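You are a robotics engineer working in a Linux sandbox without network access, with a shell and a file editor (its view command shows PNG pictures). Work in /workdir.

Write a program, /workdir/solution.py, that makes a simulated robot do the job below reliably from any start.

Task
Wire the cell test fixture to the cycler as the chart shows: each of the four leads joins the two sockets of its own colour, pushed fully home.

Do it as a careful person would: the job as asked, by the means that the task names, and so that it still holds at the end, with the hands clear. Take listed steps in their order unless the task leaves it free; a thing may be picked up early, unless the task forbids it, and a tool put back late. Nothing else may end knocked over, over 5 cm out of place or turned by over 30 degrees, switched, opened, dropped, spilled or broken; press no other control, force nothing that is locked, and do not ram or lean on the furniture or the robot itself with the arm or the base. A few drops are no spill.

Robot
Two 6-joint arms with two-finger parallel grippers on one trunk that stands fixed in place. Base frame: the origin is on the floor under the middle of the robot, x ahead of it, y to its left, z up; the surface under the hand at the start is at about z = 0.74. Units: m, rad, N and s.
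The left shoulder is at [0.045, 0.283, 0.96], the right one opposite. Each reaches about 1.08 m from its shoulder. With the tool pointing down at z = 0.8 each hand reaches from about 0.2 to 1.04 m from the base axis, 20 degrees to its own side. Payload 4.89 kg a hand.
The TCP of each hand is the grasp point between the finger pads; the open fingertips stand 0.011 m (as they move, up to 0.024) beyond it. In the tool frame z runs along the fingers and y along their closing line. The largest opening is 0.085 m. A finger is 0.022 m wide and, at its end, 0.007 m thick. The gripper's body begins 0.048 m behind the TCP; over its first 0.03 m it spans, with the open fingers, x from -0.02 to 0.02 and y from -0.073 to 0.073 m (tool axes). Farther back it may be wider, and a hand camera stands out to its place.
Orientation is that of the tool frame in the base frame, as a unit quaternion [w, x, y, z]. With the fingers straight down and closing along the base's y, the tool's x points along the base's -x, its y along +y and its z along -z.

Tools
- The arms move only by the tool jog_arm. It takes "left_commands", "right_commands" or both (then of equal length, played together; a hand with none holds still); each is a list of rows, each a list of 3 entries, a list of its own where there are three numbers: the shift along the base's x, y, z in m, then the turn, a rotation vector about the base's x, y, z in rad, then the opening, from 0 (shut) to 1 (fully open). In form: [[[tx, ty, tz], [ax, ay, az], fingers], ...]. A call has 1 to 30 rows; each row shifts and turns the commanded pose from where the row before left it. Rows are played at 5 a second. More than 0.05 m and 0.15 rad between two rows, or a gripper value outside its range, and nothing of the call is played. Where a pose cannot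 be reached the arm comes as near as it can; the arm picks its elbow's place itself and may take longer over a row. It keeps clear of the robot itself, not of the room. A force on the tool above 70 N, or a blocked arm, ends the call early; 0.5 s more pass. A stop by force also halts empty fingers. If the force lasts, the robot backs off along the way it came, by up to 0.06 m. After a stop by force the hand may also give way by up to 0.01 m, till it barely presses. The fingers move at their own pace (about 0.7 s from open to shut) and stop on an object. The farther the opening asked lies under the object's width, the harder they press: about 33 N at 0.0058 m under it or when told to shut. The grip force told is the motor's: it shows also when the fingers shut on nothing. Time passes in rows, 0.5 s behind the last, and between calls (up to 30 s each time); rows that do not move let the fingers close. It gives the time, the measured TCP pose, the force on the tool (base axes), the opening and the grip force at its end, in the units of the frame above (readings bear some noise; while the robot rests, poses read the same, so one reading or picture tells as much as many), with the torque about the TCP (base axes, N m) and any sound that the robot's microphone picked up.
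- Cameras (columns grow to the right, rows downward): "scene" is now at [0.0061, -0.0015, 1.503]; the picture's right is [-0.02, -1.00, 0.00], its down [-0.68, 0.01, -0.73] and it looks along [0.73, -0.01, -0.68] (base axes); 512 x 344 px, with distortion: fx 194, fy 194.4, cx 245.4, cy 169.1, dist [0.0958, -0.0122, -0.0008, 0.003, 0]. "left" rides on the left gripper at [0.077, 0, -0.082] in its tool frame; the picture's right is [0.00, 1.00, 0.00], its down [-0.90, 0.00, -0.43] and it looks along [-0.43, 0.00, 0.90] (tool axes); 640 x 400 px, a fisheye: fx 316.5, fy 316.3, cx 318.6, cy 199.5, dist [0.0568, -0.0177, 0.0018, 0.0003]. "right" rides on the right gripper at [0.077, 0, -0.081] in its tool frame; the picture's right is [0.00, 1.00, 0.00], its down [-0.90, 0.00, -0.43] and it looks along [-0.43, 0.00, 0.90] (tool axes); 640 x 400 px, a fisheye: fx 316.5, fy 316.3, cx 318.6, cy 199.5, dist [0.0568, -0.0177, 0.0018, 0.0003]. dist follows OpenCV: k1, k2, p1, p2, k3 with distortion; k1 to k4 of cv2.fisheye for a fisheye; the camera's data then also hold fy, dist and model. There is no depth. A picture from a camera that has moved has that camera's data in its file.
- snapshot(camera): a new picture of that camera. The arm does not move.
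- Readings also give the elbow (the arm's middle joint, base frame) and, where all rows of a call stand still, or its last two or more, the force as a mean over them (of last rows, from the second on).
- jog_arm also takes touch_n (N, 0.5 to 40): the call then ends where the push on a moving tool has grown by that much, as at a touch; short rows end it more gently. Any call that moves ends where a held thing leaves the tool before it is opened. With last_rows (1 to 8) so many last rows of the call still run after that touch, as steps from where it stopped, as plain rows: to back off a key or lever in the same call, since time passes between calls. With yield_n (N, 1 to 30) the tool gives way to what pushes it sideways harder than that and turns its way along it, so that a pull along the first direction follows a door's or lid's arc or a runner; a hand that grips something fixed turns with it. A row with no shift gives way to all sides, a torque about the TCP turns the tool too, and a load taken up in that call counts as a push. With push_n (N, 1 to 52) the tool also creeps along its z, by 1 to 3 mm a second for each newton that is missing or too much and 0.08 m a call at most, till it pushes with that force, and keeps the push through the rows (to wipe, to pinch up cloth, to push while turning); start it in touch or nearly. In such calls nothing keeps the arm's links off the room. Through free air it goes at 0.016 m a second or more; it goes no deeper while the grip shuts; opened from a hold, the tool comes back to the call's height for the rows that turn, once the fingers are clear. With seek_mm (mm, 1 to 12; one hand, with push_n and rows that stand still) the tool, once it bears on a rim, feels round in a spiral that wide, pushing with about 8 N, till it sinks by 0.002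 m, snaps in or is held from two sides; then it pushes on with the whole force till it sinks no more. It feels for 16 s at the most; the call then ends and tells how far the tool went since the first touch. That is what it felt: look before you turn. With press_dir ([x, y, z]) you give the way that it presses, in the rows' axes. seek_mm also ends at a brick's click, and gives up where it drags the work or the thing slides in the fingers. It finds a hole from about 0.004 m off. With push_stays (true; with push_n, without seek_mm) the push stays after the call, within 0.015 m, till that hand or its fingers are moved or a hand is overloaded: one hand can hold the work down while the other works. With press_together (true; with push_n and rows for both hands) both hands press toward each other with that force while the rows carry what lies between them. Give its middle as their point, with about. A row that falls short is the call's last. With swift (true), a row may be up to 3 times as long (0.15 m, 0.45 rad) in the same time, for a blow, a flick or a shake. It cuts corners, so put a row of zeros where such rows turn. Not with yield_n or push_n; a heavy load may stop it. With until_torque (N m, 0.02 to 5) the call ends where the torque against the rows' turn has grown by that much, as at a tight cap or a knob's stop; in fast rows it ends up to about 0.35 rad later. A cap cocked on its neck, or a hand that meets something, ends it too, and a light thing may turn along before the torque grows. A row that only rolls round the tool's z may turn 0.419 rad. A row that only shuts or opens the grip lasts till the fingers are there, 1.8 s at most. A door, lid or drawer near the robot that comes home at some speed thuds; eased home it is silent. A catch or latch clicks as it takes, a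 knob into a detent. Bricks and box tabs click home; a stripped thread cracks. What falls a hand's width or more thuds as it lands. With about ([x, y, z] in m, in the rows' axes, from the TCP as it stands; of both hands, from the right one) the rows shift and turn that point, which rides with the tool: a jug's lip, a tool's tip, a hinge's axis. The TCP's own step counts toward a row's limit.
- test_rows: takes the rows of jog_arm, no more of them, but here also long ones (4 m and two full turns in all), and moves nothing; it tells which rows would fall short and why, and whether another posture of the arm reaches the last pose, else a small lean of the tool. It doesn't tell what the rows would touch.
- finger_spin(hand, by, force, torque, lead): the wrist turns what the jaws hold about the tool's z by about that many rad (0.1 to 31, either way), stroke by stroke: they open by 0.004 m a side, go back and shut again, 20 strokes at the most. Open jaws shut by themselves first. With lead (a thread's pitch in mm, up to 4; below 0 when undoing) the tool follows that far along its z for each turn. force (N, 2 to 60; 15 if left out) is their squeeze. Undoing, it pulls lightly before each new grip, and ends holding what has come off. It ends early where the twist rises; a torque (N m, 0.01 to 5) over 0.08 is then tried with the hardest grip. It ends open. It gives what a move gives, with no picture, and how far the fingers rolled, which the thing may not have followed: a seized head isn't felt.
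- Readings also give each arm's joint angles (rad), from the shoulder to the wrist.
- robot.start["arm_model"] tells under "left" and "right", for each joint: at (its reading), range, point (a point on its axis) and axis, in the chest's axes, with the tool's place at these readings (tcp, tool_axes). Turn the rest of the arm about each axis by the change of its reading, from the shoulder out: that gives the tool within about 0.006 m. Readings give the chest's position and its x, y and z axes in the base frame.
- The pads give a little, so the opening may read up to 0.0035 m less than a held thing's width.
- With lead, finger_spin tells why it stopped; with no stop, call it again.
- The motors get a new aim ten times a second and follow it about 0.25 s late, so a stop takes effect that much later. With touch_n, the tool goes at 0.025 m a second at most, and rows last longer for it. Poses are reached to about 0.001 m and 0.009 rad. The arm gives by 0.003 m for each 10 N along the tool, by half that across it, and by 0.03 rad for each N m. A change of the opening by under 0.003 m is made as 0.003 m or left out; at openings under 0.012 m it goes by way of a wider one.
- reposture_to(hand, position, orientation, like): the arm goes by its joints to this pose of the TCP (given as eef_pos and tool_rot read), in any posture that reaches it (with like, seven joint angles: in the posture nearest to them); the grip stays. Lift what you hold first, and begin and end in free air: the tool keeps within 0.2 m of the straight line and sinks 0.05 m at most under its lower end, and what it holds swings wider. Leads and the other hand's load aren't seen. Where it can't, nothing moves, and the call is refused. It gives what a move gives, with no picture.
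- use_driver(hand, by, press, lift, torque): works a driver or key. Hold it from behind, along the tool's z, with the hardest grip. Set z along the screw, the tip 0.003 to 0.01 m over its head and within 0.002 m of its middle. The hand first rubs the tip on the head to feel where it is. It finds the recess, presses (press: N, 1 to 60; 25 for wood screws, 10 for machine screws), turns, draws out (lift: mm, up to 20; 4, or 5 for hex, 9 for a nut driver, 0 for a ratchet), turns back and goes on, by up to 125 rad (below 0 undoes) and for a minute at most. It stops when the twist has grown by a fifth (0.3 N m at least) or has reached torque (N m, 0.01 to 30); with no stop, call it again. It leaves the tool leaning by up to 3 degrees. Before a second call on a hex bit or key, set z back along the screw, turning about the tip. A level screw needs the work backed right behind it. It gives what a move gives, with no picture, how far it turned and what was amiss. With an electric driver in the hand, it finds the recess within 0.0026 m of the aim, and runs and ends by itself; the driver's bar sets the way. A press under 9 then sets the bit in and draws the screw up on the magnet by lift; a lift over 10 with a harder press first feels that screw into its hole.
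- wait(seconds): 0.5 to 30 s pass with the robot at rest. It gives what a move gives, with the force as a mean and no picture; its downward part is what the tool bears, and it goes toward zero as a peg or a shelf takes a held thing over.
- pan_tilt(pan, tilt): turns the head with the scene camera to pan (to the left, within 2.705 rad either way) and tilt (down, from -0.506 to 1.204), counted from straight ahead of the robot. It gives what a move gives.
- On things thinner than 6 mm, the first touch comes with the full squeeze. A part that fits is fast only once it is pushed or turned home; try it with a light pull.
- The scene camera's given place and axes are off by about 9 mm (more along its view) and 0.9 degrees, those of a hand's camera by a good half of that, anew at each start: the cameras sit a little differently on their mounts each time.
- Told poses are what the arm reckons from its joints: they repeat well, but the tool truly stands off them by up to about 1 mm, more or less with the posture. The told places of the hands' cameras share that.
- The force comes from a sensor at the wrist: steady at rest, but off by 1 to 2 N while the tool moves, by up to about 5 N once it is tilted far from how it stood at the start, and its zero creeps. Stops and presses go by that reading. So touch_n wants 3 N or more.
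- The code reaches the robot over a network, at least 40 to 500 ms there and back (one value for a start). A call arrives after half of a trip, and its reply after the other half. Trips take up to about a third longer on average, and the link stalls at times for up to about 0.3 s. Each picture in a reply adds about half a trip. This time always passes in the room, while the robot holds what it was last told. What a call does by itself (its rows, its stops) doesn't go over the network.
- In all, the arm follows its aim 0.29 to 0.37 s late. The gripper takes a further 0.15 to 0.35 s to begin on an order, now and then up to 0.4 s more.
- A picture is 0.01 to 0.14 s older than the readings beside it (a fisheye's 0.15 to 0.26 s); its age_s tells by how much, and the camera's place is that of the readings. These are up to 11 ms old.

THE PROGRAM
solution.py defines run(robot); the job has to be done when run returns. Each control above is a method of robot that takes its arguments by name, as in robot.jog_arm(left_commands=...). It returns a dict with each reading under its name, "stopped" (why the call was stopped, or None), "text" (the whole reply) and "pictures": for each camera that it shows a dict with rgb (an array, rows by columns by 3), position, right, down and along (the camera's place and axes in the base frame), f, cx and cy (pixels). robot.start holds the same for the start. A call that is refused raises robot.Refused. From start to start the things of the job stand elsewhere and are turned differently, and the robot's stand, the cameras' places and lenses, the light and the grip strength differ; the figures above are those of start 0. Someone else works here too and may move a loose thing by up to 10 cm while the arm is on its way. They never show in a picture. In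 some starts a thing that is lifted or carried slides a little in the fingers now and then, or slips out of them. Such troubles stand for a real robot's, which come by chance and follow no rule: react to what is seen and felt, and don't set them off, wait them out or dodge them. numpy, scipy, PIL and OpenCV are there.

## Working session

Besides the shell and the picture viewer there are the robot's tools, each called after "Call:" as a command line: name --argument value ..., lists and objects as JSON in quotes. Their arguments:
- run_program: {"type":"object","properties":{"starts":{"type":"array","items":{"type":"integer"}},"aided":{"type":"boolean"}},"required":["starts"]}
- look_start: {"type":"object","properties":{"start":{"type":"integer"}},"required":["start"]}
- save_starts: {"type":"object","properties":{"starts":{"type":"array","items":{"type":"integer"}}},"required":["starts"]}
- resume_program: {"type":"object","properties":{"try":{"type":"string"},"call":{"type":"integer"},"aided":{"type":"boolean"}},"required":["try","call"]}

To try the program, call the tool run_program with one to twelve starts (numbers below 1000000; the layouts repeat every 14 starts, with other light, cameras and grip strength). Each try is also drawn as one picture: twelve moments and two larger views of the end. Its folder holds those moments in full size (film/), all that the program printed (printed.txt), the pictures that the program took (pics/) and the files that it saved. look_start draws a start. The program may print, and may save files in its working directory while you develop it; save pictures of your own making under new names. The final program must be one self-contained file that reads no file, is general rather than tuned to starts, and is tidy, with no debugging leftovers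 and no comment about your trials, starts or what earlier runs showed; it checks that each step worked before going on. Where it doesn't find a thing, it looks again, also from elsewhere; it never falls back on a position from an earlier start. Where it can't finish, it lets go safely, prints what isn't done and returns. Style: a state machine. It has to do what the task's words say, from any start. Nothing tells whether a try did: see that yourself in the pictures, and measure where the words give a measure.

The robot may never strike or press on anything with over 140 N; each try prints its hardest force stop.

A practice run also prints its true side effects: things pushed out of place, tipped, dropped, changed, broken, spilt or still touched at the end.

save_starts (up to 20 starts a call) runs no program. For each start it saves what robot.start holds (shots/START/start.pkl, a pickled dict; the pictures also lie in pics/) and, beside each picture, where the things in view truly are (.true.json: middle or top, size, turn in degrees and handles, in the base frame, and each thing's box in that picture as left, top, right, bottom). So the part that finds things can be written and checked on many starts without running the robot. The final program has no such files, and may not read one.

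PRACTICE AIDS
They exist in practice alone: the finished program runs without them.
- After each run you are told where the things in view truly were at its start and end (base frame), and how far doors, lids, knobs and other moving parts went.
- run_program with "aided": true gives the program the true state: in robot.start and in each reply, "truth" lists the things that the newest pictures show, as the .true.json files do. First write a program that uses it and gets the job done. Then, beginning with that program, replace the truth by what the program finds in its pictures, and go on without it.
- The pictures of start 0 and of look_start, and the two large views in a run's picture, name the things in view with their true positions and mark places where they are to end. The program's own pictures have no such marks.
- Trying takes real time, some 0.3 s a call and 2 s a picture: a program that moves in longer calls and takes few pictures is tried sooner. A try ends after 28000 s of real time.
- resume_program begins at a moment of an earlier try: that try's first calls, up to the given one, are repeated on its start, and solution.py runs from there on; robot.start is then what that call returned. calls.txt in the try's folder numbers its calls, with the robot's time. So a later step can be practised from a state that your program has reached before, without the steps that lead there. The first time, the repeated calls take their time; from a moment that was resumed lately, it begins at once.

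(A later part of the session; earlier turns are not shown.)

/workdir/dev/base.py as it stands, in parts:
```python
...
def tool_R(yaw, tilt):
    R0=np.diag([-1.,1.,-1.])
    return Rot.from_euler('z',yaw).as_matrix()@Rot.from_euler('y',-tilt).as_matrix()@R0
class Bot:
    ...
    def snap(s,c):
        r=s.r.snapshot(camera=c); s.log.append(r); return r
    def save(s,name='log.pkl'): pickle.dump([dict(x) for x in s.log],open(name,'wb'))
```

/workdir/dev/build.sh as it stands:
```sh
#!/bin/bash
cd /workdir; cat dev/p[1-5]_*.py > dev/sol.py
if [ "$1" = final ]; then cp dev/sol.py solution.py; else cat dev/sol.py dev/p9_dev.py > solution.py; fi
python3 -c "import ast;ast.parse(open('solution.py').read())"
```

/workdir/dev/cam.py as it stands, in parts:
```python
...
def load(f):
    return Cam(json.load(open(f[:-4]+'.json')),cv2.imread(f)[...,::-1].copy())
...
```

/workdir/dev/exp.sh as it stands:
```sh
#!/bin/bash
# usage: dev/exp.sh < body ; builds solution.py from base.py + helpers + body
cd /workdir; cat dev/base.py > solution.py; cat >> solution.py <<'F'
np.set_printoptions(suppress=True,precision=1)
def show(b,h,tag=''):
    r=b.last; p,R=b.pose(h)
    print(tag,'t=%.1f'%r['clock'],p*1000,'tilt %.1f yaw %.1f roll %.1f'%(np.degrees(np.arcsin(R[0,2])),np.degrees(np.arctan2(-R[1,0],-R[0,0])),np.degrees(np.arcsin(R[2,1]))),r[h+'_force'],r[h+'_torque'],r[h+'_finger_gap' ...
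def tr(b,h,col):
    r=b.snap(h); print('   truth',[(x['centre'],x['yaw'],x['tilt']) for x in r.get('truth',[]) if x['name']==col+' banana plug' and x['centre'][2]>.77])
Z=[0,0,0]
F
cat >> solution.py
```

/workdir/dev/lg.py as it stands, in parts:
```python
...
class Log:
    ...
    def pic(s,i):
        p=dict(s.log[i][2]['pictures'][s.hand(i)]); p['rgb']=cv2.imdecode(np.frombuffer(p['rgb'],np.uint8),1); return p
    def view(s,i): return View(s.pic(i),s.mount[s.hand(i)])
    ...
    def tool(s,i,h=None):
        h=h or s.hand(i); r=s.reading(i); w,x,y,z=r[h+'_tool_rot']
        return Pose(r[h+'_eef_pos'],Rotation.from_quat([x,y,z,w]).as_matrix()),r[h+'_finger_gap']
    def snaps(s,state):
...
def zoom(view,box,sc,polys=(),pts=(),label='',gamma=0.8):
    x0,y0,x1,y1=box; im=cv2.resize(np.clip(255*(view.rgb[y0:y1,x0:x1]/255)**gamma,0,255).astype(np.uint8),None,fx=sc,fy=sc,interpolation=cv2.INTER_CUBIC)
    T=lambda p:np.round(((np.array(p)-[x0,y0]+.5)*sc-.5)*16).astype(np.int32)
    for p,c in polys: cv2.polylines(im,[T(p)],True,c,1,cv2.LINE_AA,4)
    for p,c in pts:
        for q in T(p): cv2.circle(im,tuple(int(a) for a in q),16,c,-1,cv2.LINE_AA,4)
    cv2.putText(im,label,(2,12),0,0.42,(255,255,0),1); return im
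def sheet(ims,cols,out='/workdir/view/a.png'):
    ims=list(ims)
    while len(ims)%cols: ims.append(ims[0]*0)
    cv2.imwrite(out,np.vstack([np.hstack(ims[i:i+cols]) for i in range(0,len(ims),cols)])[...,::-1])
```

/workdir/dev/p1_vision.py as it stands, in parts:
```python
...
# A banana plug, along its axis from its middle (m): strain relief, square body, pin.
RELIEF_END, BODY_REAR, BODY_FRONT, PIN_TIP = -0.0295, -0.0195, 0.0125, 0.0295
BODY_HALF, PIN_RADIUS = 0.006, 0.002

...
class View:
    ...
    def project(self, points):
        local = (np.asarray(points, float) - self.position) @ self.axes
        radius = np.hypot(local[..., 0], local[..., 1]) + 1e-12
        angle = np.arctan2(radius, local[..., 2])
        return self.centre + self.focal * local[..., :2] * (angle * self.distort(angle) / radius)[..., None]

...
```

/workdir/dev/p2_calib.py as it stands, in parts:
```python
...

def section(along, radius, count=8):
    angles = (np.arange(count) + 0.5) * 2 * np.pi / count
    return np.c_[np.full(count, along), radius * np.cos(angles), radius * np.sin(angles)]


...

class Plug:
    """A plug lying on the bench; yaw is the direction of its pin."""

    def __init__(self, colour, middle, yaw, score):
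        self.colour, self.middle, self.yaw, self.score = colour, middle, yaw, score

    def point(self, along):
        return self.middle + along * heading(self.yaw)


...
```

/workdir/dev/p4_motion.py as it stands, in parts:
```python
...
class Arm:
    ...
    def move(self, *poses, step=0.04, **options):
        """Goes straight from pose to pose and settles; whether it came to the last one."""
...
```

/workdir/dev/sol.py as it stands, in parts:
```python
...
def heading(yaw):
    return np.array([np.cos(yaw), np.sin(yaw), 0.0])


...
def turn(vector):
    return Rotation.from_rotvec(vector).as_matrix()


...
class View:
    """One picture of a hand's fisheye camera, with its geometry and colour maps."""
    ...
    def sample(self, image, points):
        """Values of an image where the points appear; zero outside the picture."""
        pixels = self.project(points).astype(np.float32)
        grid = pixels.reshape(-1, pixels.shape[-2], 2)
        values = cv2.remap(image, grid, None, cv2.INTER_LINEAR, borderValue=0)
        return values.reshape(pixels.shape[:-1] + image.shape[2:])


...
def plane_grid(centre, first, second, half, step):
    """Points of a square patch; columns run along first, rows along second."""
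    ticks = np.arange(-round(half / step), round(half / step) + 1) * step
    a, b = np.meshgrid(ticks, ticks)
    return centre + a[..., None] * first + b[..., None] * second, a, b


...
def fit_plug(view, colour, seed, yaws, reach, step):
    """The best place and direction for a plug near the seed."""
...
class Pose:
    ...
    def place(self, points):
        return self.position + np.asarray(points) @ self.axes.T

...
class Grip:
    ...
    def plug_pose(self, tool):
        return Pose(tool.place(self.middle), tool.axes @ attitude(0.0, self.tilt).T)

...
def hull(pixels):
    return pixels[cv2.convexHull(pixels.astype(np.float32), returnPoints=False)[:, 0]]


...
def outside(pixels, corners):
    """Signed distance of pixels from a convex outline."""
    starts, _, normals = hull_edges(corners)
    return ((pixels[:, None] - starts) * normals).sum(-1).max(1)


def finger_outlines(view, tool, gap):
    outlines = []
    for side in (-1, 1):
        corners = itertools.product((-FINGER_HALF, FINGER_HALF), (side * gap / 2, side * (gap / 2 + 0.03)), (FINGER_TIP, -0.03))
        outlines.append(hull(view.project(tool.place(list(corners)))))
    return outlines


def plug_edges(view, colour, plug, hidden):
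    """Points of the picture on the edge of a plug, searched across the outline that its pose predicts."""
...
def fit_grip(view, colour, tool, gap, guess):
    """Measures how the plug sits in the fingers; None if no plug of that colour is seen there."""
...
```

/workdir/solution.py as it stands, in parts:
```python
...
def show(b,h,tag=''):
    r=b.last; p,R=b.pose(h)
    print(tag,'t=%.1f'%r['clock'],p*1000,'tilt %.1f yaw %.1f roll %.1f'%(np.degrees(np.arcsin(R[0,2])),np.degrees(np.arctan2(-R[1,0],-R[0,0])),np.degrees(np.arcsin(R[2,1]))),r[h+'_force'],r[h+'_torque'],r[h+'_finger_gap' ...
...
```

View /workdir/view/a.png

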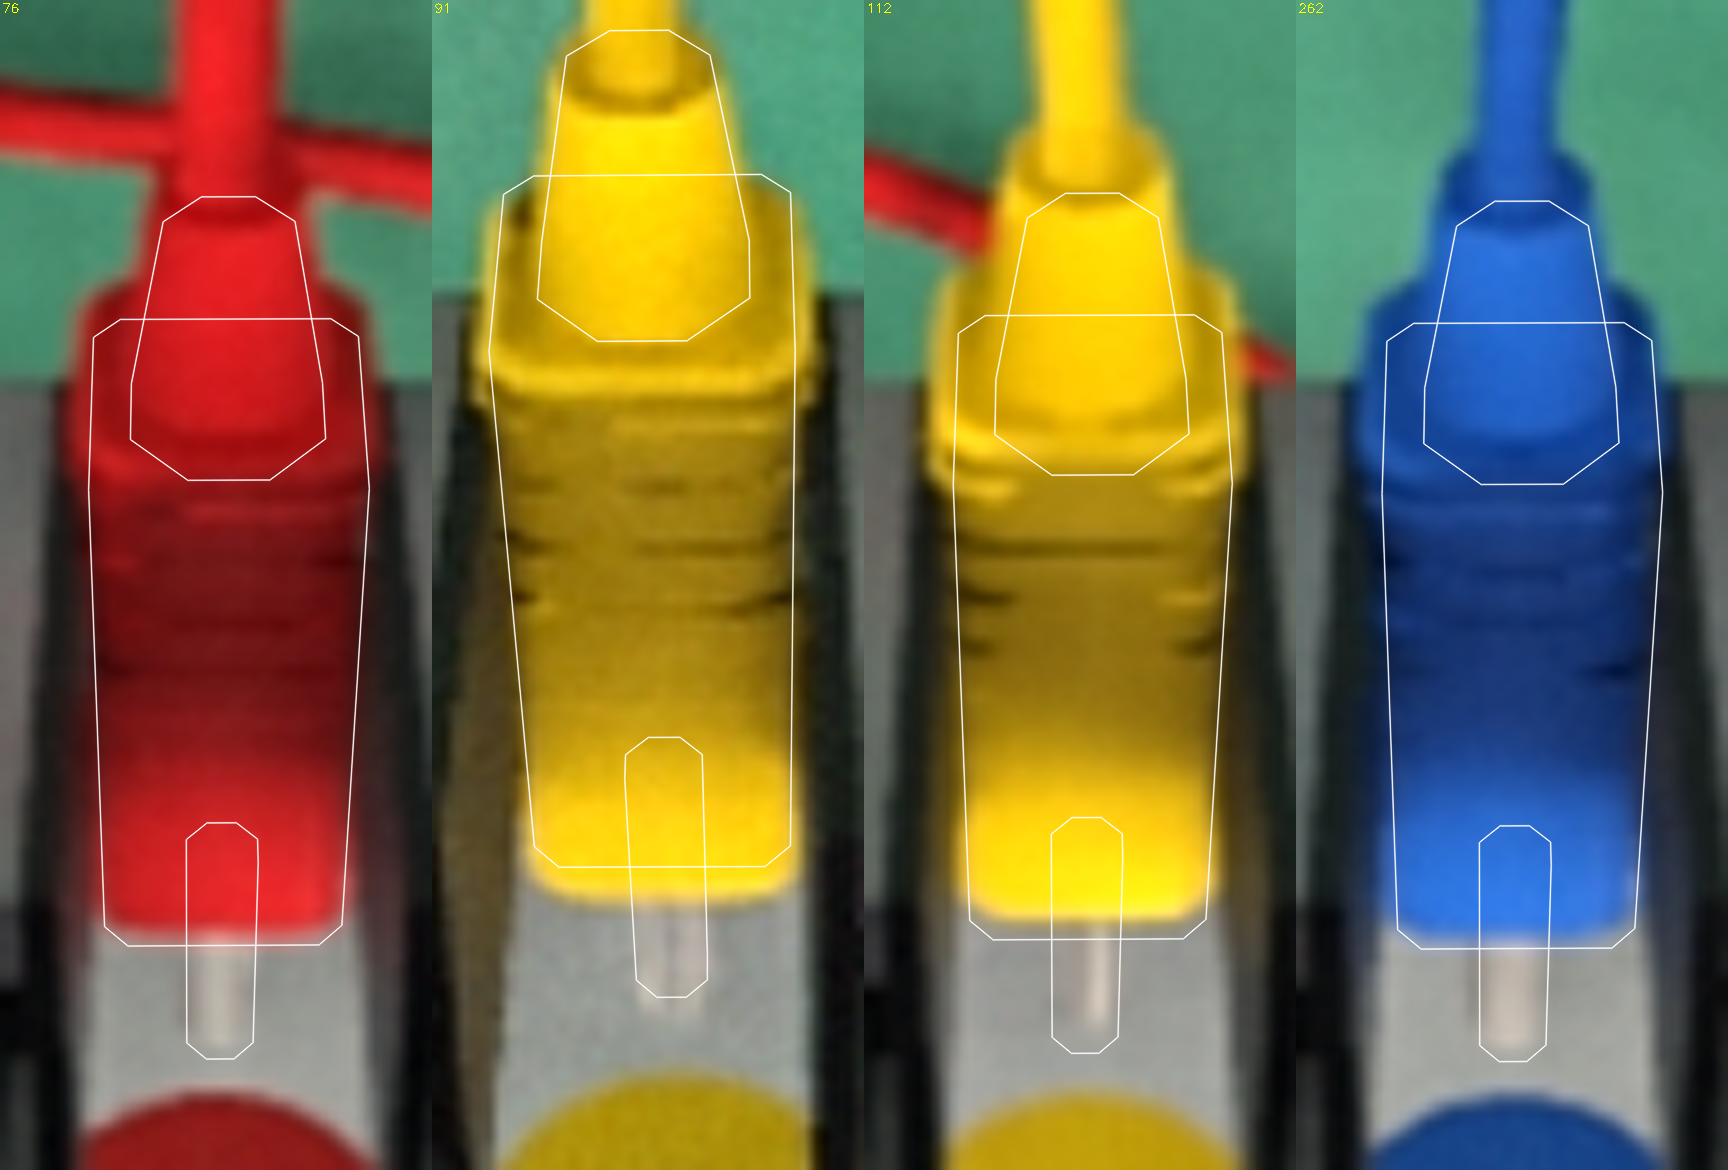

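```bash
cd /workdir; dev/exp.sh <<'E'
def run(robot):
    b=Bot(robot); h='right'
    R=tool_R(np.radians(10),np.radians(4))
    b.move(h,[0.69,-0.04,0.90],R); b.move(h,[0.70,-0.036,0.775],R); show(b,h); b.snap(h)
    R=tool_R(np.radians(10),np.radians(30))
    b.move(h,[0.66,-0.04,0.775],R); show(b,h); b.snap(h)
    R=tool_R(np.radians(10),np.radians(4))
    b.move(h,[0.70,-0.036,0.85],R)
    b.move(h,[0.66,0.0,0.90],R);
    b.save()
E
```

```text
(no output)
```

Call:
resume_program --try "007_start0" --call 62 --aided true

```text
start 0: the program ran to its end; ended at 140 s after 7 calls; force stops 0; side effects: cc black lead a is still touched; picture: runs/010_start0/film.png
truly, at the start (base frame, m): blue test lead middle [0.63, 0.27, 0.742]; blue banana plug middle [0.605, 0.093, 0.746], turned 179.0 degrees; blue banana plug middle [0.649, 0.093, 0.746], turned 179.0 degrees; red test lead middle [0.769, 0.241, 0.743]; red banana plug middle [0.695, 0.091, 0.746], turned 143.0 degrees; red banana plug middle [0.73, 0.065, 0.746], turned 143.0 degrees; yellow test lead middle [0.676, -0.219, 0.742]; yellow banana plug middle [0.622, -0.047, 0.746], turned 10.0 degrees; yellow banana plug middle [0.666, -0.042, 0.746], turned 9.0 degrees; black test lead middle [0.707, -0.249, 0.745]; black banana plug middle [0.72, -0.069, 0.746], turned -9.0 degrees; black banana plug middle [0.76, -0.082, 0.746], turned -15.0 degrees
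truly, at the end (base frame, m): blue test lead middle [0.63, 0.27, 0.742]; blue banana plug middle [0.605, 0.093, 0.746], turned 179.0 degrees; blue banana plug middle [0.649, 0.093, 0.746], turned 179.0 degrees; red test lead middle [0.769, 0.241, 0.743]; red banana plug middle [0.695, 0.091, 0.746], turned 143.0 degrees; red banana plug middle [0.73, 0.065, 0.746], turned 143.0 degrees; yellow test lead middle [0.673, -0.219, 0.742]; yellow banana plug middle [0.622, -0.047, 0.746], turned 10.0 degrees; yellow banana plug middle [0.666, -0.042, 0.746], turned 9.0 degrees; black test lead middle [0.681, -0.054, 0.761]; black banana plug middle [0.822, 0.13, 0.788], turned -90.0 degrees; black banana plug middle [0.832, -0.23, 0.786], turned -90.0 degrees
 t=135.3 [700.3 -35.7 775.6] tilt 4.1 yaw 10.0 roll -0.1 [0.2, -0.1, 0.5] [0.03, 0.01, 0.03] 0.0851  []
 t=137.0 [660.3 -40.7 775.3] tilt 29.4 yaw 10.3 roll 0.1 [0.4, -0.2, -0.2] [0.05, 0.02, 0.04] 0.0851  []
```

```bash
cd /workdir; python3 - <<'E'
import sys; sys.path.insert(0,'dev')
from lg import *
L=Log('007_start0'); print(L.mount['right']*1000, L.mount['left']*1000)
log=pickle.load(open('runs/010_start0/log.pkl','rb'))
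ims=[]
for r in log:
    if r['pictures']:
        v=View(r['pictures']['right'],L.mount['right'])
        pl=fit_plug(v,'yellow',np.array([0.622,-0.047,0.7465]),np.radians(np.arange(94,106,.5)),0.004,0.0005)
        print(v.position*1000,pl.middle*1000,np.degrees(pl.yaw))
        pts,a,b=plane_grid(pl.middle,heading(pl.yaw),heading(pl.yaw-np.pi/2),0.04,0.00005)
        im=v.sample(v.rgb,pts[600:1001]).clip(0,255).astype(np.uint8).copy()
        for t in range(-40,41,5): cv2.line(im,(800+t*20,0),(800+t*20,12),(255,255,255)); cv2.putText(im,str(t),(800+t*20,24),0,.4,(255,255,255))
        for t in range(-10,11,1): cv2.line(im,(0,200+t*20),(12 if t%5 else 30,200+t*20),(255,255,255))
        ims.append(im)
sheet(ims,1)
E
```

```text
[ 4.3  4.7  2.3 -6.6  6.4  6. ] [-2.3 -1.  -6.1 -8.   5.1  1.5]
[625.  -45.3 851.6] [623.  -45.5 746.5] 99.50000000000001
[559.9 -55.6 810.5] [624.5 -46.  746.5] 102.00000000000001
```

View /workdir/view/a.png

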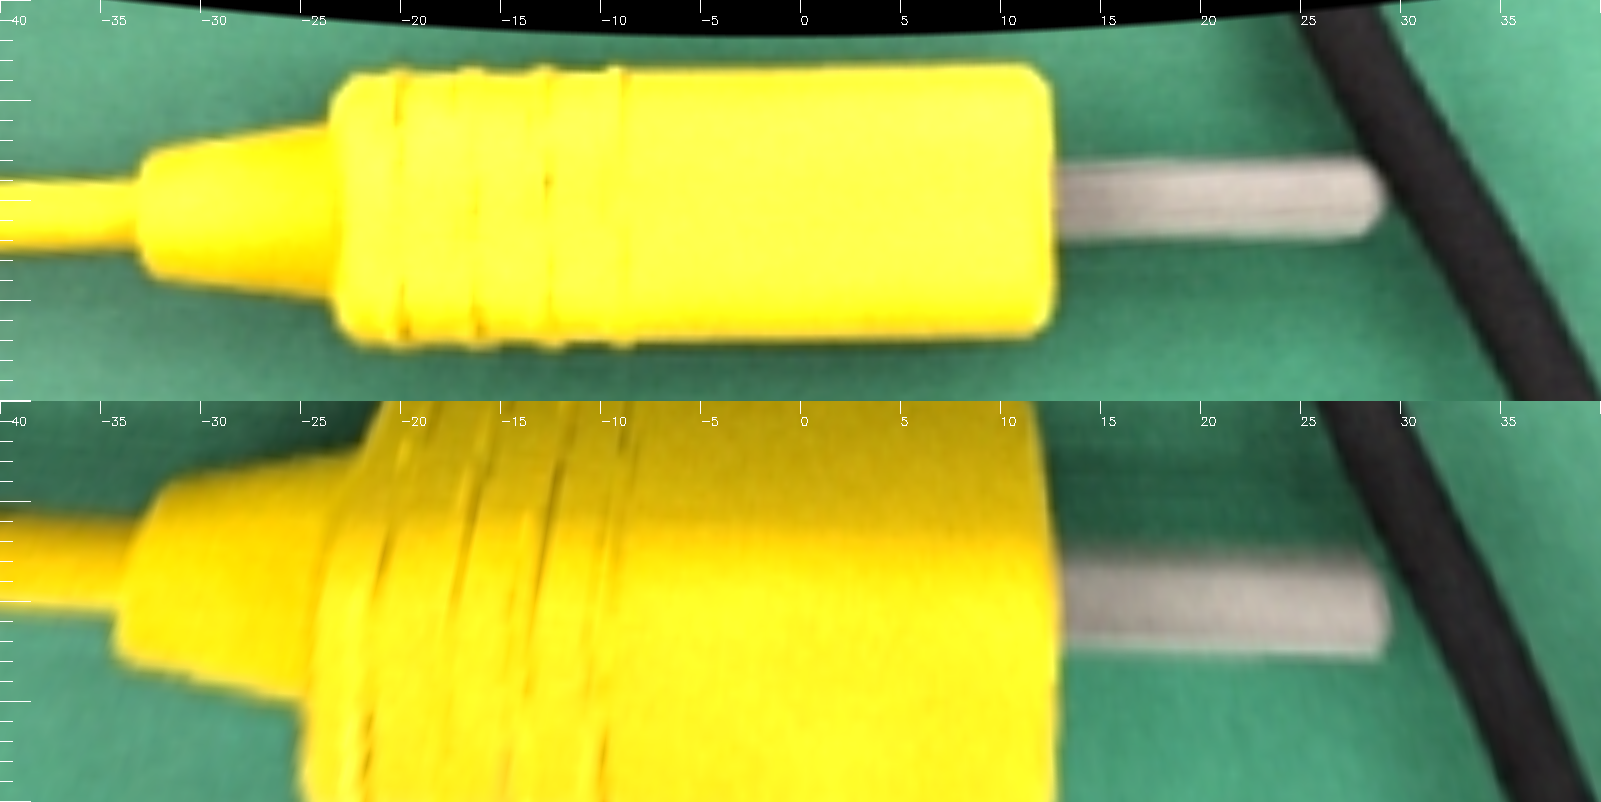

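```bash
cd /workdir
python3 - <<'E'
import re
p='/workdir/dev/p1_vision.py'; s=open(p).read()
s=s.replace("""RELIEF_END, BODY_REAR, BODY_FRONT, PIN_TIP = -0.0295, -0.0195, 0.0125, 0.0295
BODY_HALF, PIN_RADIUS = 0.006, 0.002""","""RELIEF_END, BODY_REAR, BODY_FRONT, PIN_TIP = -0.0325, -0.0215, 0.0125, 0.0295
BODY_HALF, BODY_ROUNDING, PIN_RADIUS = 0.0065, 0.0016, 0.002""")
open(p,'w').write(s)
p='/workdir/dev/p2_calib.py'; s=open(p).read()
a=s.index("def section("); b=s.index("class Plug:")
s=s[:a]+'''def section(along, radius, count=12):
    angles = (np.arange(count) + 0.5) * 2 * np.pi / count
    return np.c_[np.full(count, along), radius * np.cos(angles), radius * np.sin(angles)]


def rounded_box(low, high, radius):
    """Points whose convex hull is a box with rounded edges."""
    outward = np.array([step for step in itertools.product((0, 1), repeat=3) if any(step)], float)
    outward /= np.linalg.norm(outward, axis=1)[:, None]
    middle, half = (np.array(high) + low) / 2, (np.array(high) - low) / 2
    return np.vstack([middle + signs * (half - radius + radius * outward) for signs in itertools.product((-1, 1), repeat=3)])


BODY = rounded_box([BODY_REAR, -BODY_HALF, -BODY_HALF], [BODY_FRONT, BODY_HALF, BODY_HALF], BODY_ROUNDING)
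RELIEF = np.vstack([section(RELIEF_END, 0.0028), section(RELIEF_END + 0.0007, 0.0032), section(BODY_REAR, 0.0045)])
PIN = np.vstack([section(BODY_FRONT, PIN_RADIUS), section(PIN_TIP, PIN_RADIUS)])


'''+s[b:]
open(p,'w').write(s)
E
dev/build.sh; cat > dev/t9.py <<'E'
from lg import *
import time
L=Log('007_start0'); ims=[]
for i,col,tg,g in L.snaps('aim'):
    v=L.view(i); tool,gap=L.tool(i); t0=time.time(); f=fit_grip(v,col,tool,gap,g)
    t=[x for x in L.log[i][2].get('truth',[]) if x['name']==col+' banana plug' and abs(x['centre'][1]-tool.position[1])<.02 and x['centre'][2]>.77][0]
    if f is None: print(i,None); continue
    P=f.plug_pose(tool)
    print(i,col,tg,'fit-nom',(P.position-g.plug_pose(tool).position)*1000,'fit-truth',(P.position-t['centre'])*1000,'pitch %.1f truth %d'%(np.degrees(np.arcsin(P.axes[2,0])),t['tilt']-90),'%.1fs'%(time.time()-t0))
    if i in (36,58,76,91,112,262,419,341):
        hid=finger_outlines(v,tool,gap)
        polys=[(hull(v.project(P.place(Q))),(255,255,255)) for Q in (BODY,RELIEF,PIN)]+[(h,(255,0,255)) for h in hid]
        pts=[(plug_edges(v,col,P,hid),(0,255,255))]
        u=int(v.project(tool.place(g.middle))[0])
        ims.append(zoom(v,(u-28,180,u+28,325),6,polys,pts,str(i),gamma=.8))
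sheet(ims,4)
E
cd dev; python3 t9.py
```

```text
36 black right fit-nom [ 1.8 -0.2  1.6] fit-truth [ 0.6 -0.4  1.7] pitch 1.3 truth 3 0.1s
38 black right fit-nom [ 1.6 -0.2  1.7] fit-truth [1.3 0.2 0.7] pitch 0.9 truth 3 0.1s
58 black left fit-nom [ 1.3 -0.5  0. ] fit-truth [-0.3 -1.5 -1. ] pitch -0.3 truth 0 0.1s
76 red left fit-nom [ 1.7 -0.  -2.2] fit-truth [ 2.3 -0.7 -2.3] pitch 4.4 truth 0 0.2s
91 yellow right fit-nom [0.5 0.1 1.7] fit-truth [ 0.9 -0.   0.8] pitch -1.3 truth 0 0.1s
112 yellow left fit-nom [-4.8 -0.4  2.6] fit-truth [-3.7 -0.5  2.4] pitch -2.3 truth 0 0.2s
126 yellow left fit-nom [-4.9 -0.6  3.5] fit-truth [-4.4 -1.3  2.9] pitch -3.9 truth 0 0.1s
140 yellow left fit-nom [-4.5 -0.5  2.7] fit-truth [-3.5 -1.2  2.6] pitch -2.8 truth 0 0.2s
154 yellow left fit-nom [-4.2 -0.6  3.1] fit-truth [-4.  -0.9  2.6] pitch -3.4 truth 0 0.2s
168 yellow left fit-nom [-3.7 -0.2  2.7] fit-truth [-3.8 -1.   2. ] pitch -2.7 truth 0 0.1s
182 yellow left fit-nom [-2.9 -0.4  1.8] fit-truth [-2.1 -1.1  1.4] pitch -1.8 truth 0 0.1s
196 yellow left fit-nom [-5.6 -0.5  3.6] fit-truth [-4.2 -0.9  3.1] pitch -4.1 truth 0 0.2s
210 yellow left fit-nom [-2.2 -0.3  1.6] fit-truth [-2.  -1.3  1.1] pitch -1.3 truth 0 0.1s
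212 yellow left fit-nom [-3.1 -0.4  2.7] fit-truth [-3.7 -1.   2. ] pitch -2.8 truth 0 0.2s
226 yellow left fit-nom [-2.7 -0.8  1.7] fit-truth [-2.9 -1.2  1.2] pitch -1.6 truth 0 0.1s
228 yellow left fit-nom [-3.3 -0.5  2.3] fit-truth [-3.5 -1.4  1.6] pitch -3.4 truth -1 0.2s
242 yellow left fit-nom [-1.7 -0.5  1.7] fit-truth [-2.3 -0.7  1.6] pitch -1.3 truth 0 0.1s
244 yellow left fit-nom [-2.4 -0.1  1.9] fit-truth [-2.3 -1.2  1.3] pitch -3.2 truth -2 0.2s
262 blue left fit-nom [-0.5 -0.4 -0.2] fit-truth [-0.8 -0.5 -0.3] pitch 0.4 truth 0 0.1s
264 blue left fit-nom [0. 0. 0.] fit-truth [-0.2 -0.4 -1. ] pitch 0.4 truth 1 0.1s
282 red left fit-nom [ 0.6 -0.2 -0.8] fit-truth [ 0.1 -0.8 -1.9] pitch 10.5 truth 3 0.2s
341 blue right fit-nom [ 1.4 -0.2  1.5] fit-truth [1.6 0.5 0.2] pitch 2.2 truth 3 0.1s
343 blue right fit-nom [ 1.6 -0.1  0.9] fit-truth [1.9 0.4 0.1] pitch 2.0 truth 2 0.1s
419 red right fit-nom [ 6.  -1.  -2.2] fit-truth [12.7 -0.2 -9.6] pitch -6.9 truth -17 0.2s
421 red right fit-nom [ 9.1 -1.1 -3.3] fit-truth [17.1 -0.7 -9.4] pitch 6.1 truth -8 0.2s
440 red left fit-nom [-0.3 -0.3 -0.1] fit-truth [-0.1 -0.8 -0.5] pitch -0.1 truth 0 0.1s
442 red left fit-nom [-0.6 -0.4  0. ] fit-truth [-0.7 -0.8 -0.5] pitch -1.6 truth -1 0.2s
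```

View /workdir/view/a.png

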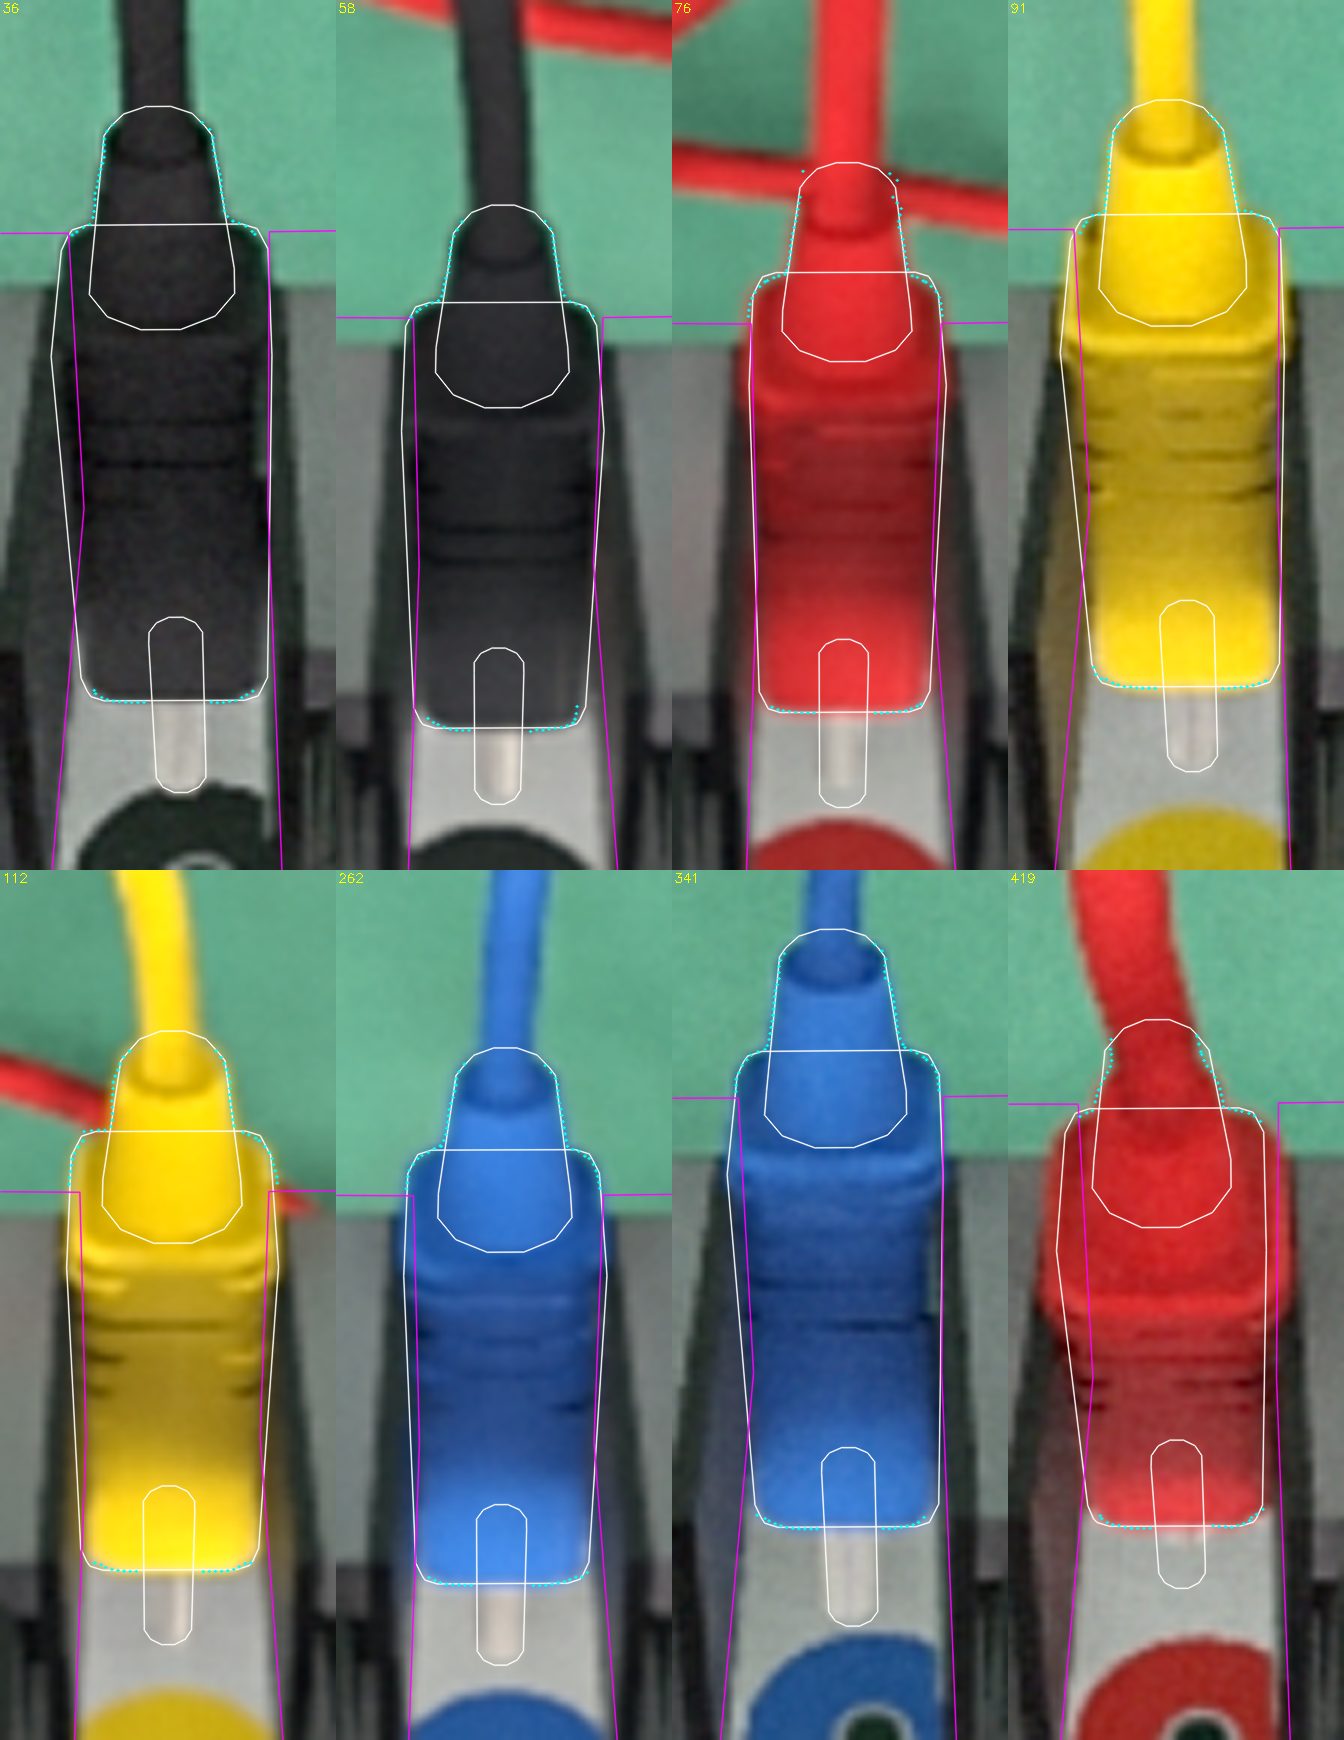

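```bash
cd /workdir/dev; cat > t10.py <<'E'
from lg import *
import sol
L=Log('007_start0')
def width(v,P,a,zs,gamma,ch=None):
    # apparent half width (mm) at axial place a, height zs
    out=[]
    for s in(-1,1):
        h=zs[1]
        ys=s*(h+np.arange(-1.2,1.21,0.05)*1e-3)
        pts=P.place(np.stack([np.stack([np.full_like(ys,aa),ys,np.full_like(ys,zs[0])],-1) for aa in a]))
        pr=(np.clip(v.sample(v.rgb,pts),0,None)/255).astype(float)**gamma
        pr=pr.mean(0); inner,outer=pr[:6].mean(0),pr[-6:].mean(0); c=inner-outer
        if ch is not None: c=c*np.eye(3)[ch]
        sh=((pr-outer)@c)/(c@(inner-outer))
        out.append(h*1e3-1.225+0.05*sh.sum())
    return np.mean(out)
for i,col,tg,g in L.snaps('aim'):
    if i not in (36,58,76,91,112,126,182,210,262,282,341,440): continue
    v=L.view(i); tool,gap=L.tool(i); f=fit_grip(v,col,tool,gap,g)
    sight=g.plug_pose(tool).position-v.position; sight/=np.linalg.norm(sight)
    P=f.plug_pose(tool); d=(P.position-g.plug_pose(tool).position)@sight
    P=Pose(P.position-d*sight,g.plug_pose(tool).axes)
    print(i,col,tg,'d %.1f'%(d*1000),' relief(3.85):',*['%.2f'%width(v,P,np.arange(-0.029,-0.0255,0.0005),(0,0.00385),gm) for gm in(1,2.2)],'ch',*['%.2f'%width(v,P,np.arange(-0.029,-0.0255,0.0005),(0,0.00385),2.2,c) for c in range(3)],
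      '| rear top(6.5):',*['%.2f'%width(v,P,np.arange(-0.0205,-0.019,0.0005),(0.003,0.0065),gm) for gm in(1,2.2)],
      '| front(6.5):',*['%.2f'%width(v,P,np.arange(0.006,0.010,0.0005),(0.0045,0.0065),gm) for gm in(1,2.2)])
E
python3 t10.py
```

```text
36 black right d 0.3  relief(3.85): 3.86 3.94 ch 3.89 3.95 3.93 | rear top(6.5): 7.24 7.32 | front(6.5): 14.94 20.46
58 black left d 1.0  relief(3.85): 3.74 3.87 ch 3.81 3.88 3.86 | rear top(6.5): 7.10 7.21 | front(6.5): 4.50 3.97
76 red left d 2.7  relief(3.85): 3.82 3.73 ch 3.68 3.95 3.93 | rear top(6.5): 6.66 6.44 | front(6.5): 6.46 6.30
91 yellow right d -0.8  relief(3.85): 3.77 3.65 ch 3.65 3.55 4.05 | rear top(6.5): 6.65 6.57 | front(6.5): 6.39 6.22
112 yellow left d -5.4  relief(3.85): 3.85 3.73 ch 3.74 3.71 4.25 | rear top(6.5): 6.77 6.66 | front(6.5): 6.46 6.29
126 yellow left d -6.0  relief(3.85): 3.86 3.70 ch 3.61 3.75 4.01 | rear top(6.5): 6.93 6.91 | front(6.5): 6.44 6.27
182 yellow left d -3.4  relief(3.85): 3.85 3.76 ch 3.83 3.71 4.19 | rear top(6.5): 6.64 6.54 | front(6.5): 6.45 6.28
210 yellow left d -2.7  relief(3.85): 3.84 3.74 ch 3.77 3.67 4.16 | rear top(6.5): 6.51 6.40 | front(6.5): 6.46 6.29
262 blue left d -0.2  relief(3.85): 3.85 3.73 ch 3.98 4.06 3.67 | rear top(6.5): 6.56 6.39 | front(6.5): 6.48 6.32
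282 red left d 1.0  relief(3.85): 3.72 3.42 ch 3.39 4.06 4.07 | rear top(6.5): 6.51 6.23 | front(6.5): 6.49 6.33
341 blue right d 0.0  relief(3.85): 3.85 3.73 ch 4.02 4.08 3.59 | rear top(6.5): 6.41 6.25 | front(6.5): 6.41 6.26
440 red left d -0.2  relief(3.85): 3.84 3.80 ch 3.72 3.98 3.97 | rear top(6.5): 6.57 6.42 | front(6.5): 6.56 6.69
```

```bash
cd /workdir/dev; cat > t11.py <<'E'
from lg import *
import sol
L=Log('007_start0'); data=[]
for i,col,tg,g in L.snaps('aim'):
    if i in (419,421,140,154,168,196,212,228,244,76,282): continue
    v=L.view(i); tool,gap=L.tool(i); f=fit_grip(v,col,tool,gap,g)
    t=[x for x in L.log[i][2].get('truth',[]) if x['name']==col+' banana plug' and abs(x['centre'][1]-tool.position[1])<.02 and x['centre'][2]>.77][0]
    P=f.plug_pose(tool); hid=finger_outlines(v,tool,gap) if col=='black' else []
    e=plug_edges(v,col,P,hid)
    N=g.plug_pose(tool); s=N.position-v.position; s/=np.linalg.norm(s)
    data.append((i,col,v,N,s,e,np.radians(t['tilt']-90)-np.arcsin(N.axes[2,0]),P))
def model(q):
    B=rounded_box([q[0],-q[1],-q[1]],[BODY_FRONT,q[1],q[1]],q[2])
    R=np.vstack([section(q[3],q[4]-0.0004),section(q[3]+0.0007,q[4]),section(q[0],q[5])])
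    return B,R
def pose(d,x):
    i,col,v,N,s,e,pt,P=d; y=N.axes[:,1]
    return Pose(N.position+x[0]*np.cross(y,s)+x[1]*y+x[2]*s,N.axes@turn([0,-x[3],0]))
def res(z):
    B,R=model(z[:6]); out=[]
    for k,d in enumerate(data):
        x=z[6+4*k:10+4*k]; P=pose(d,x); v,e=d[2],d[5]
        out+=[np.min([outside(e,hull(v.project(P.place(Q)))) for Q in(B,R)],0)/1.0,[x[2]/0.0004,(x[3]-d[6])/0.006]]
    return np.concatenate(out)
z0=np.r_[BODY_REAR,BODY_HALF,BODY_ROUNDING,RELIEF_END,.0032,.0045,np.concatenate([[(d[7].position-d[3].position)@np.cross(d[3].axes[:,1],d[4]),0,0,d[6]] for d in data])]
f=least_squares(res,z0,x_scale=np.r_[[.001]*6,[.001,.001,.001,.02]*len(data)],loss='soft_l1',f_scale=.5,max_nfev=25)
np.set_printoptions(precision=2); print(f.x[:6]*1000); B,R=model(f.x[:6]); ims=[]
for k,d in enumerate(data):
    x=f.x[6+4*k:10+4*k]; P=pose(d,x); v,e=d[2],d[5]; r=np.min([outside(e,hull(v.project(P.place(Q)))) for Q in(B,R)],0)
    print(d[0],d[1],len(e),x[:3]*1000,'%.1f'%np.degrees(x[3]-d[6]),'mean %.2f med abs %.2f'%(r.mean(),np.median(abs(r))))
    if d[0] in (58,91,112,262,440):
        u=int(v.project(P.position)[0]); ims.append(zoom(v,(u-25,190,u+25,315),7,[(hull(v.project(P.place(Q))),(255,255,255)) for Q in(B,R)],[(e,(255,0,255))],str(d[0])))
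sheet(ims,5)
E
time python3 t11.py
```

```text
[-22.51   6.4    1.97 -32.66   3.25   4.64]
36 black 59 [-2.74 -0.26  1.8 ] -0.1 mean -0.10 med abs 0.15
38 black 59 [-2.66 -0.23  1.83] -0.2 mean -0.09 med abs 0.17
58 black 56 [-1.19 -0.53  0.8 ] -0.2 mean -0.16 med abs 0.19
91 yellow 208 [-1.94  0.04  0.26] -0.2 mean -0.02 med abs 0.38
112 yellow 189 [ 0.87 -0.27 -2.83] -0.1 mean 0.12 med abs 0.28
126 yellow 187 [ 0.31 -0.44 -1.84] -0.1 mean 0.15 med abs 0.31
182 yellow 191 [ 0.16 -0.28 -1.15] 0.0 mean 0.08 med abs 0.26
210 yellow 189 [-0.1  -0.26 -0.62] 0.2 mean 0.06 med abs 0.27
226 yellow 191 [ 0.16 -0.69 -1.13] 0.0 mean 0.08 med abs 0.28
242 yellow 189 [-0.49 -0.42 -0.26] 0.3 mean 0.06 med abs 0.27
262 blue 191 [ 0.19 -0.36  0.  ] 0.3 mean 0.00 med abs 0.25
264 blue 190 [-0.33  0.01  0.11] 0.1 mean -0.01 med abs 0.24
341 blue 211 [-2.38 -0.23  0.96] 0.0 mean -0.06 med abs 0.32
343 blue 211 [-2.15 -0.05  1.08] 0.1 mean -0.09 med abs 0.32
440 red 177 [-0.04 -0.34  0.01] -0.0 mean 0.04 med abs 0.21
442 red 173 [ 0.07 -0.42 -0.06] -0.1 mean 0.04 med abs 0.22
real	0m10.071s
user	0m11.989s
sys	0m0.208s
```

View /workdir/view/a.png

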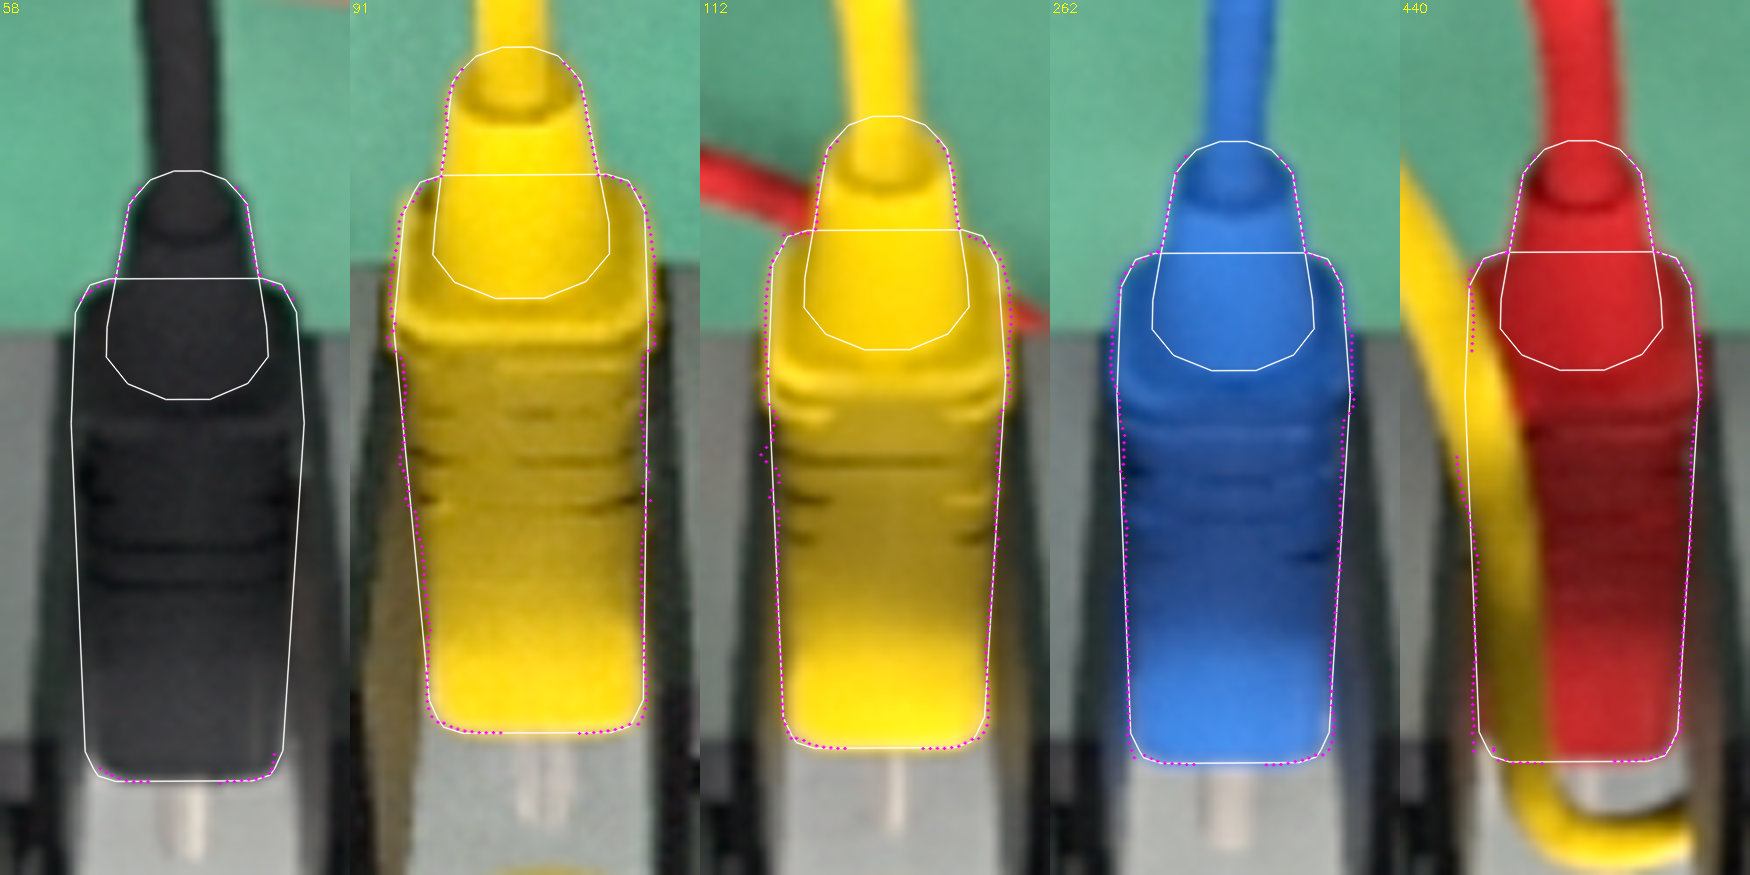

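```bash
cd /workdir/dev; sed -n '/\[check #2[67]/,$p' ../runs/007_start0/printed.txt | grep -v '^    #' | cut -c1-130 | grep -v choose | head -70; python3 - <<'E'
from lg import *
L=Log('007_start0'); ims=[]
sn=[s for s in L.snaps('approach') if s[0]>270]
print([s[0] for s in sn])
for i,col,tg,g in sn[:15]:
    ims.append(zoom(L.view(i),(220,70,420,290),2,label='%d %s'%(i,col)))
sheet(ims,5)
E
```

```text
  [check #271] 
  [approach #276] red left->left at [675.  57.] yaw -132 sc 1.09 | along -8 twist 0 tilt 11 lean 0 cost 0.0
  [take #280] grip [-7.5  0.  22. ] tilt 11.0 gap 12.8
  [carry #281] 
red plug: it has slid in the fingers and is taken anew
  [aim #282] grip [-7.5  0.  22. ] tilt 11.0 gap 13.1 hole [  0.2 -99.8   0.6]
  [set_down #285] 
  [approach #290] red left->left at [775.5 176. ] yaw 3 sc 0.74 | along -8 twist 0 tilt 11 lean 0 cost 10.1
red plug: the fingers shut to 17.6 mm
  [take #295] grip [-7.5  0.  22. ] tilt 11.0 gap 28.0
  [approach #301] red right->right at [779.5 170.5] yaw 2 sc 0.81 | along -8 twist 0 tilt 11 lean 0 cost 10.1
red plug: the fingers shut to 17.3 mm
  [take #306] grip [-7.5  0.  22. ] tilt 11.0 gap 27.5
  [approach #314] red left->left at [777.5 167.5] yaw -8 sc 0.70 | along -8 twist 0 tilt 11 lean 0 cost 10.6
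red plug: the fingers shut to 17.6 mm
  [take #319] grip [-7.5  0.  22. ] tilt 11.0 gap 28.0
  [approach #325] red right->right at [780.  165.5] yaw 0 sc 0.80 | along -8 twist 0 tilt 11 lean 0 cost 10.1
red plug: the fingers shut to 16.8 mm
  [take #330] grip [-7.5  0.  22. ] tilt 11.0 gap 28.5
  [approach #335] blue right->right at [649.   91.5] yaw -122 sc 1.05 | along -8 twist 0 tilt 11 lean 0 cost 11.2
  [take #339] grip [-6.9 -0.  25.1] tilt 11.0 gap 13.1
  [carry #340] 
  [aim #342] grip [-4.5 -0.  19.5] tilt 10.1 gap 13.1 hole [-0.   0.2  0. ]
  [aim #343] grip [-4.2  0.1 19.6] tilt 10.1 gap 13.1 hole [-0.   0.4  0.2]
  [enter #346] depth 8.5
  [push #349] depth 12.4
blue plug is in the right panel, 1.4 mm from home
  [check #351] 
  [approach #359] red left->left at [776.5 166. ] yaw -7 sc 0.70 | along -8 twist 0 tilt 11 lean 0 cost 10.4
red plug: the fingers shut to 16.8 mm
  [take #364] grip [-4.2  0.1 19.6] tilt 10.1 gap 28.5
  [approach #370] red right->right at [779.  163.5] yaw -2 sc 0.82 | along -8 twist 0 tilt 11 lean 0 cost 10.0
red plug: the fingers shut to 16.8 mm
  [take #375] grip [-4.2  0.1 19.6] tilt 10.1 gap 28.5
  [approach #383] red left->left at [776. 164.] yaw -7 sc 0.70 | along -8 twist 0 tilt 11 lean 0 cost 10.4
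red plug: the fingers shut to 17.3 mm
  [take #388] grip [-4.2  0.1 19.6] tilt 10.1 gap 27.5
  [approach #394] red right->right at [778.5 162.5] yaw 2 sc 0.81 | along -8 twist 0 tilt 11 lean 0 cost 10.0
red plug: the fingers shut to 16.3 mm
  [take #399] grip [-4.2  0.1 19.6] tilt 10.1 gap 28.0
red plug: it is not where it was seen
  [approach #407] red left->left at [774. 160.] yaw 5 sc 0.89 | along -8 twist 0 tilt 11 lean 0 cost 10.2
  [approach #413] red right->right at [777.5 161.5] yaw 3 sc 0.83 | along -8 twist 0 tilt 11 lean 0 cost 10.2
  [take #417] grip [-7.1 -0.  24.1] tilt 11.0 gap 12.8
  [carry #418] 
  [aim #420] grip [-7.8 -0.6 21.9] tilt 20.2 gap 12.8 hole [-0.   0.4  0. ]
  [aim #421] grip [-6.4 -0.7 20.1] tilt 22.1 gap 12.8 hole [-0.   0.2 -0.6]
  [enter #423] depth 7.7
  [push #426] depth 11.4
red plug is in the right panel, 11.3 mm from home
  [check #428] 
  [approach #434] red left->left at [728.  158.5] yaw 28 sc 0.96 | along -8 twist 0 tilt 11 lean 0 cost 8.2
  [take #438] grip [-7.5  0.  21.9] tilt 11.0 gap 12.8
  [carry #439] 
  [aim #441] grip [-3.7 -0.4 18.6] tilt 9.9 gap 12.8 hole [ 0.  -0.2  0.2]
  [aim #442] grip [-2.5 -0.5 17.3] tilt 11.9 gap 12.8 hole [ 0.  -0.2  0.2]
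  [enter #446] depth 9.5
  [push #449] depth 12.4
red plug is in the left panel, 1.8 mm from home
  [check #451] 
  [inspect #451] 
All four leads are plugged in.
  [finish #452] 
[276, 290, 301, 312, 314, 325, 335, 357, 359, 370, 381, 383, 394, 405, 407, 413, 434]
```

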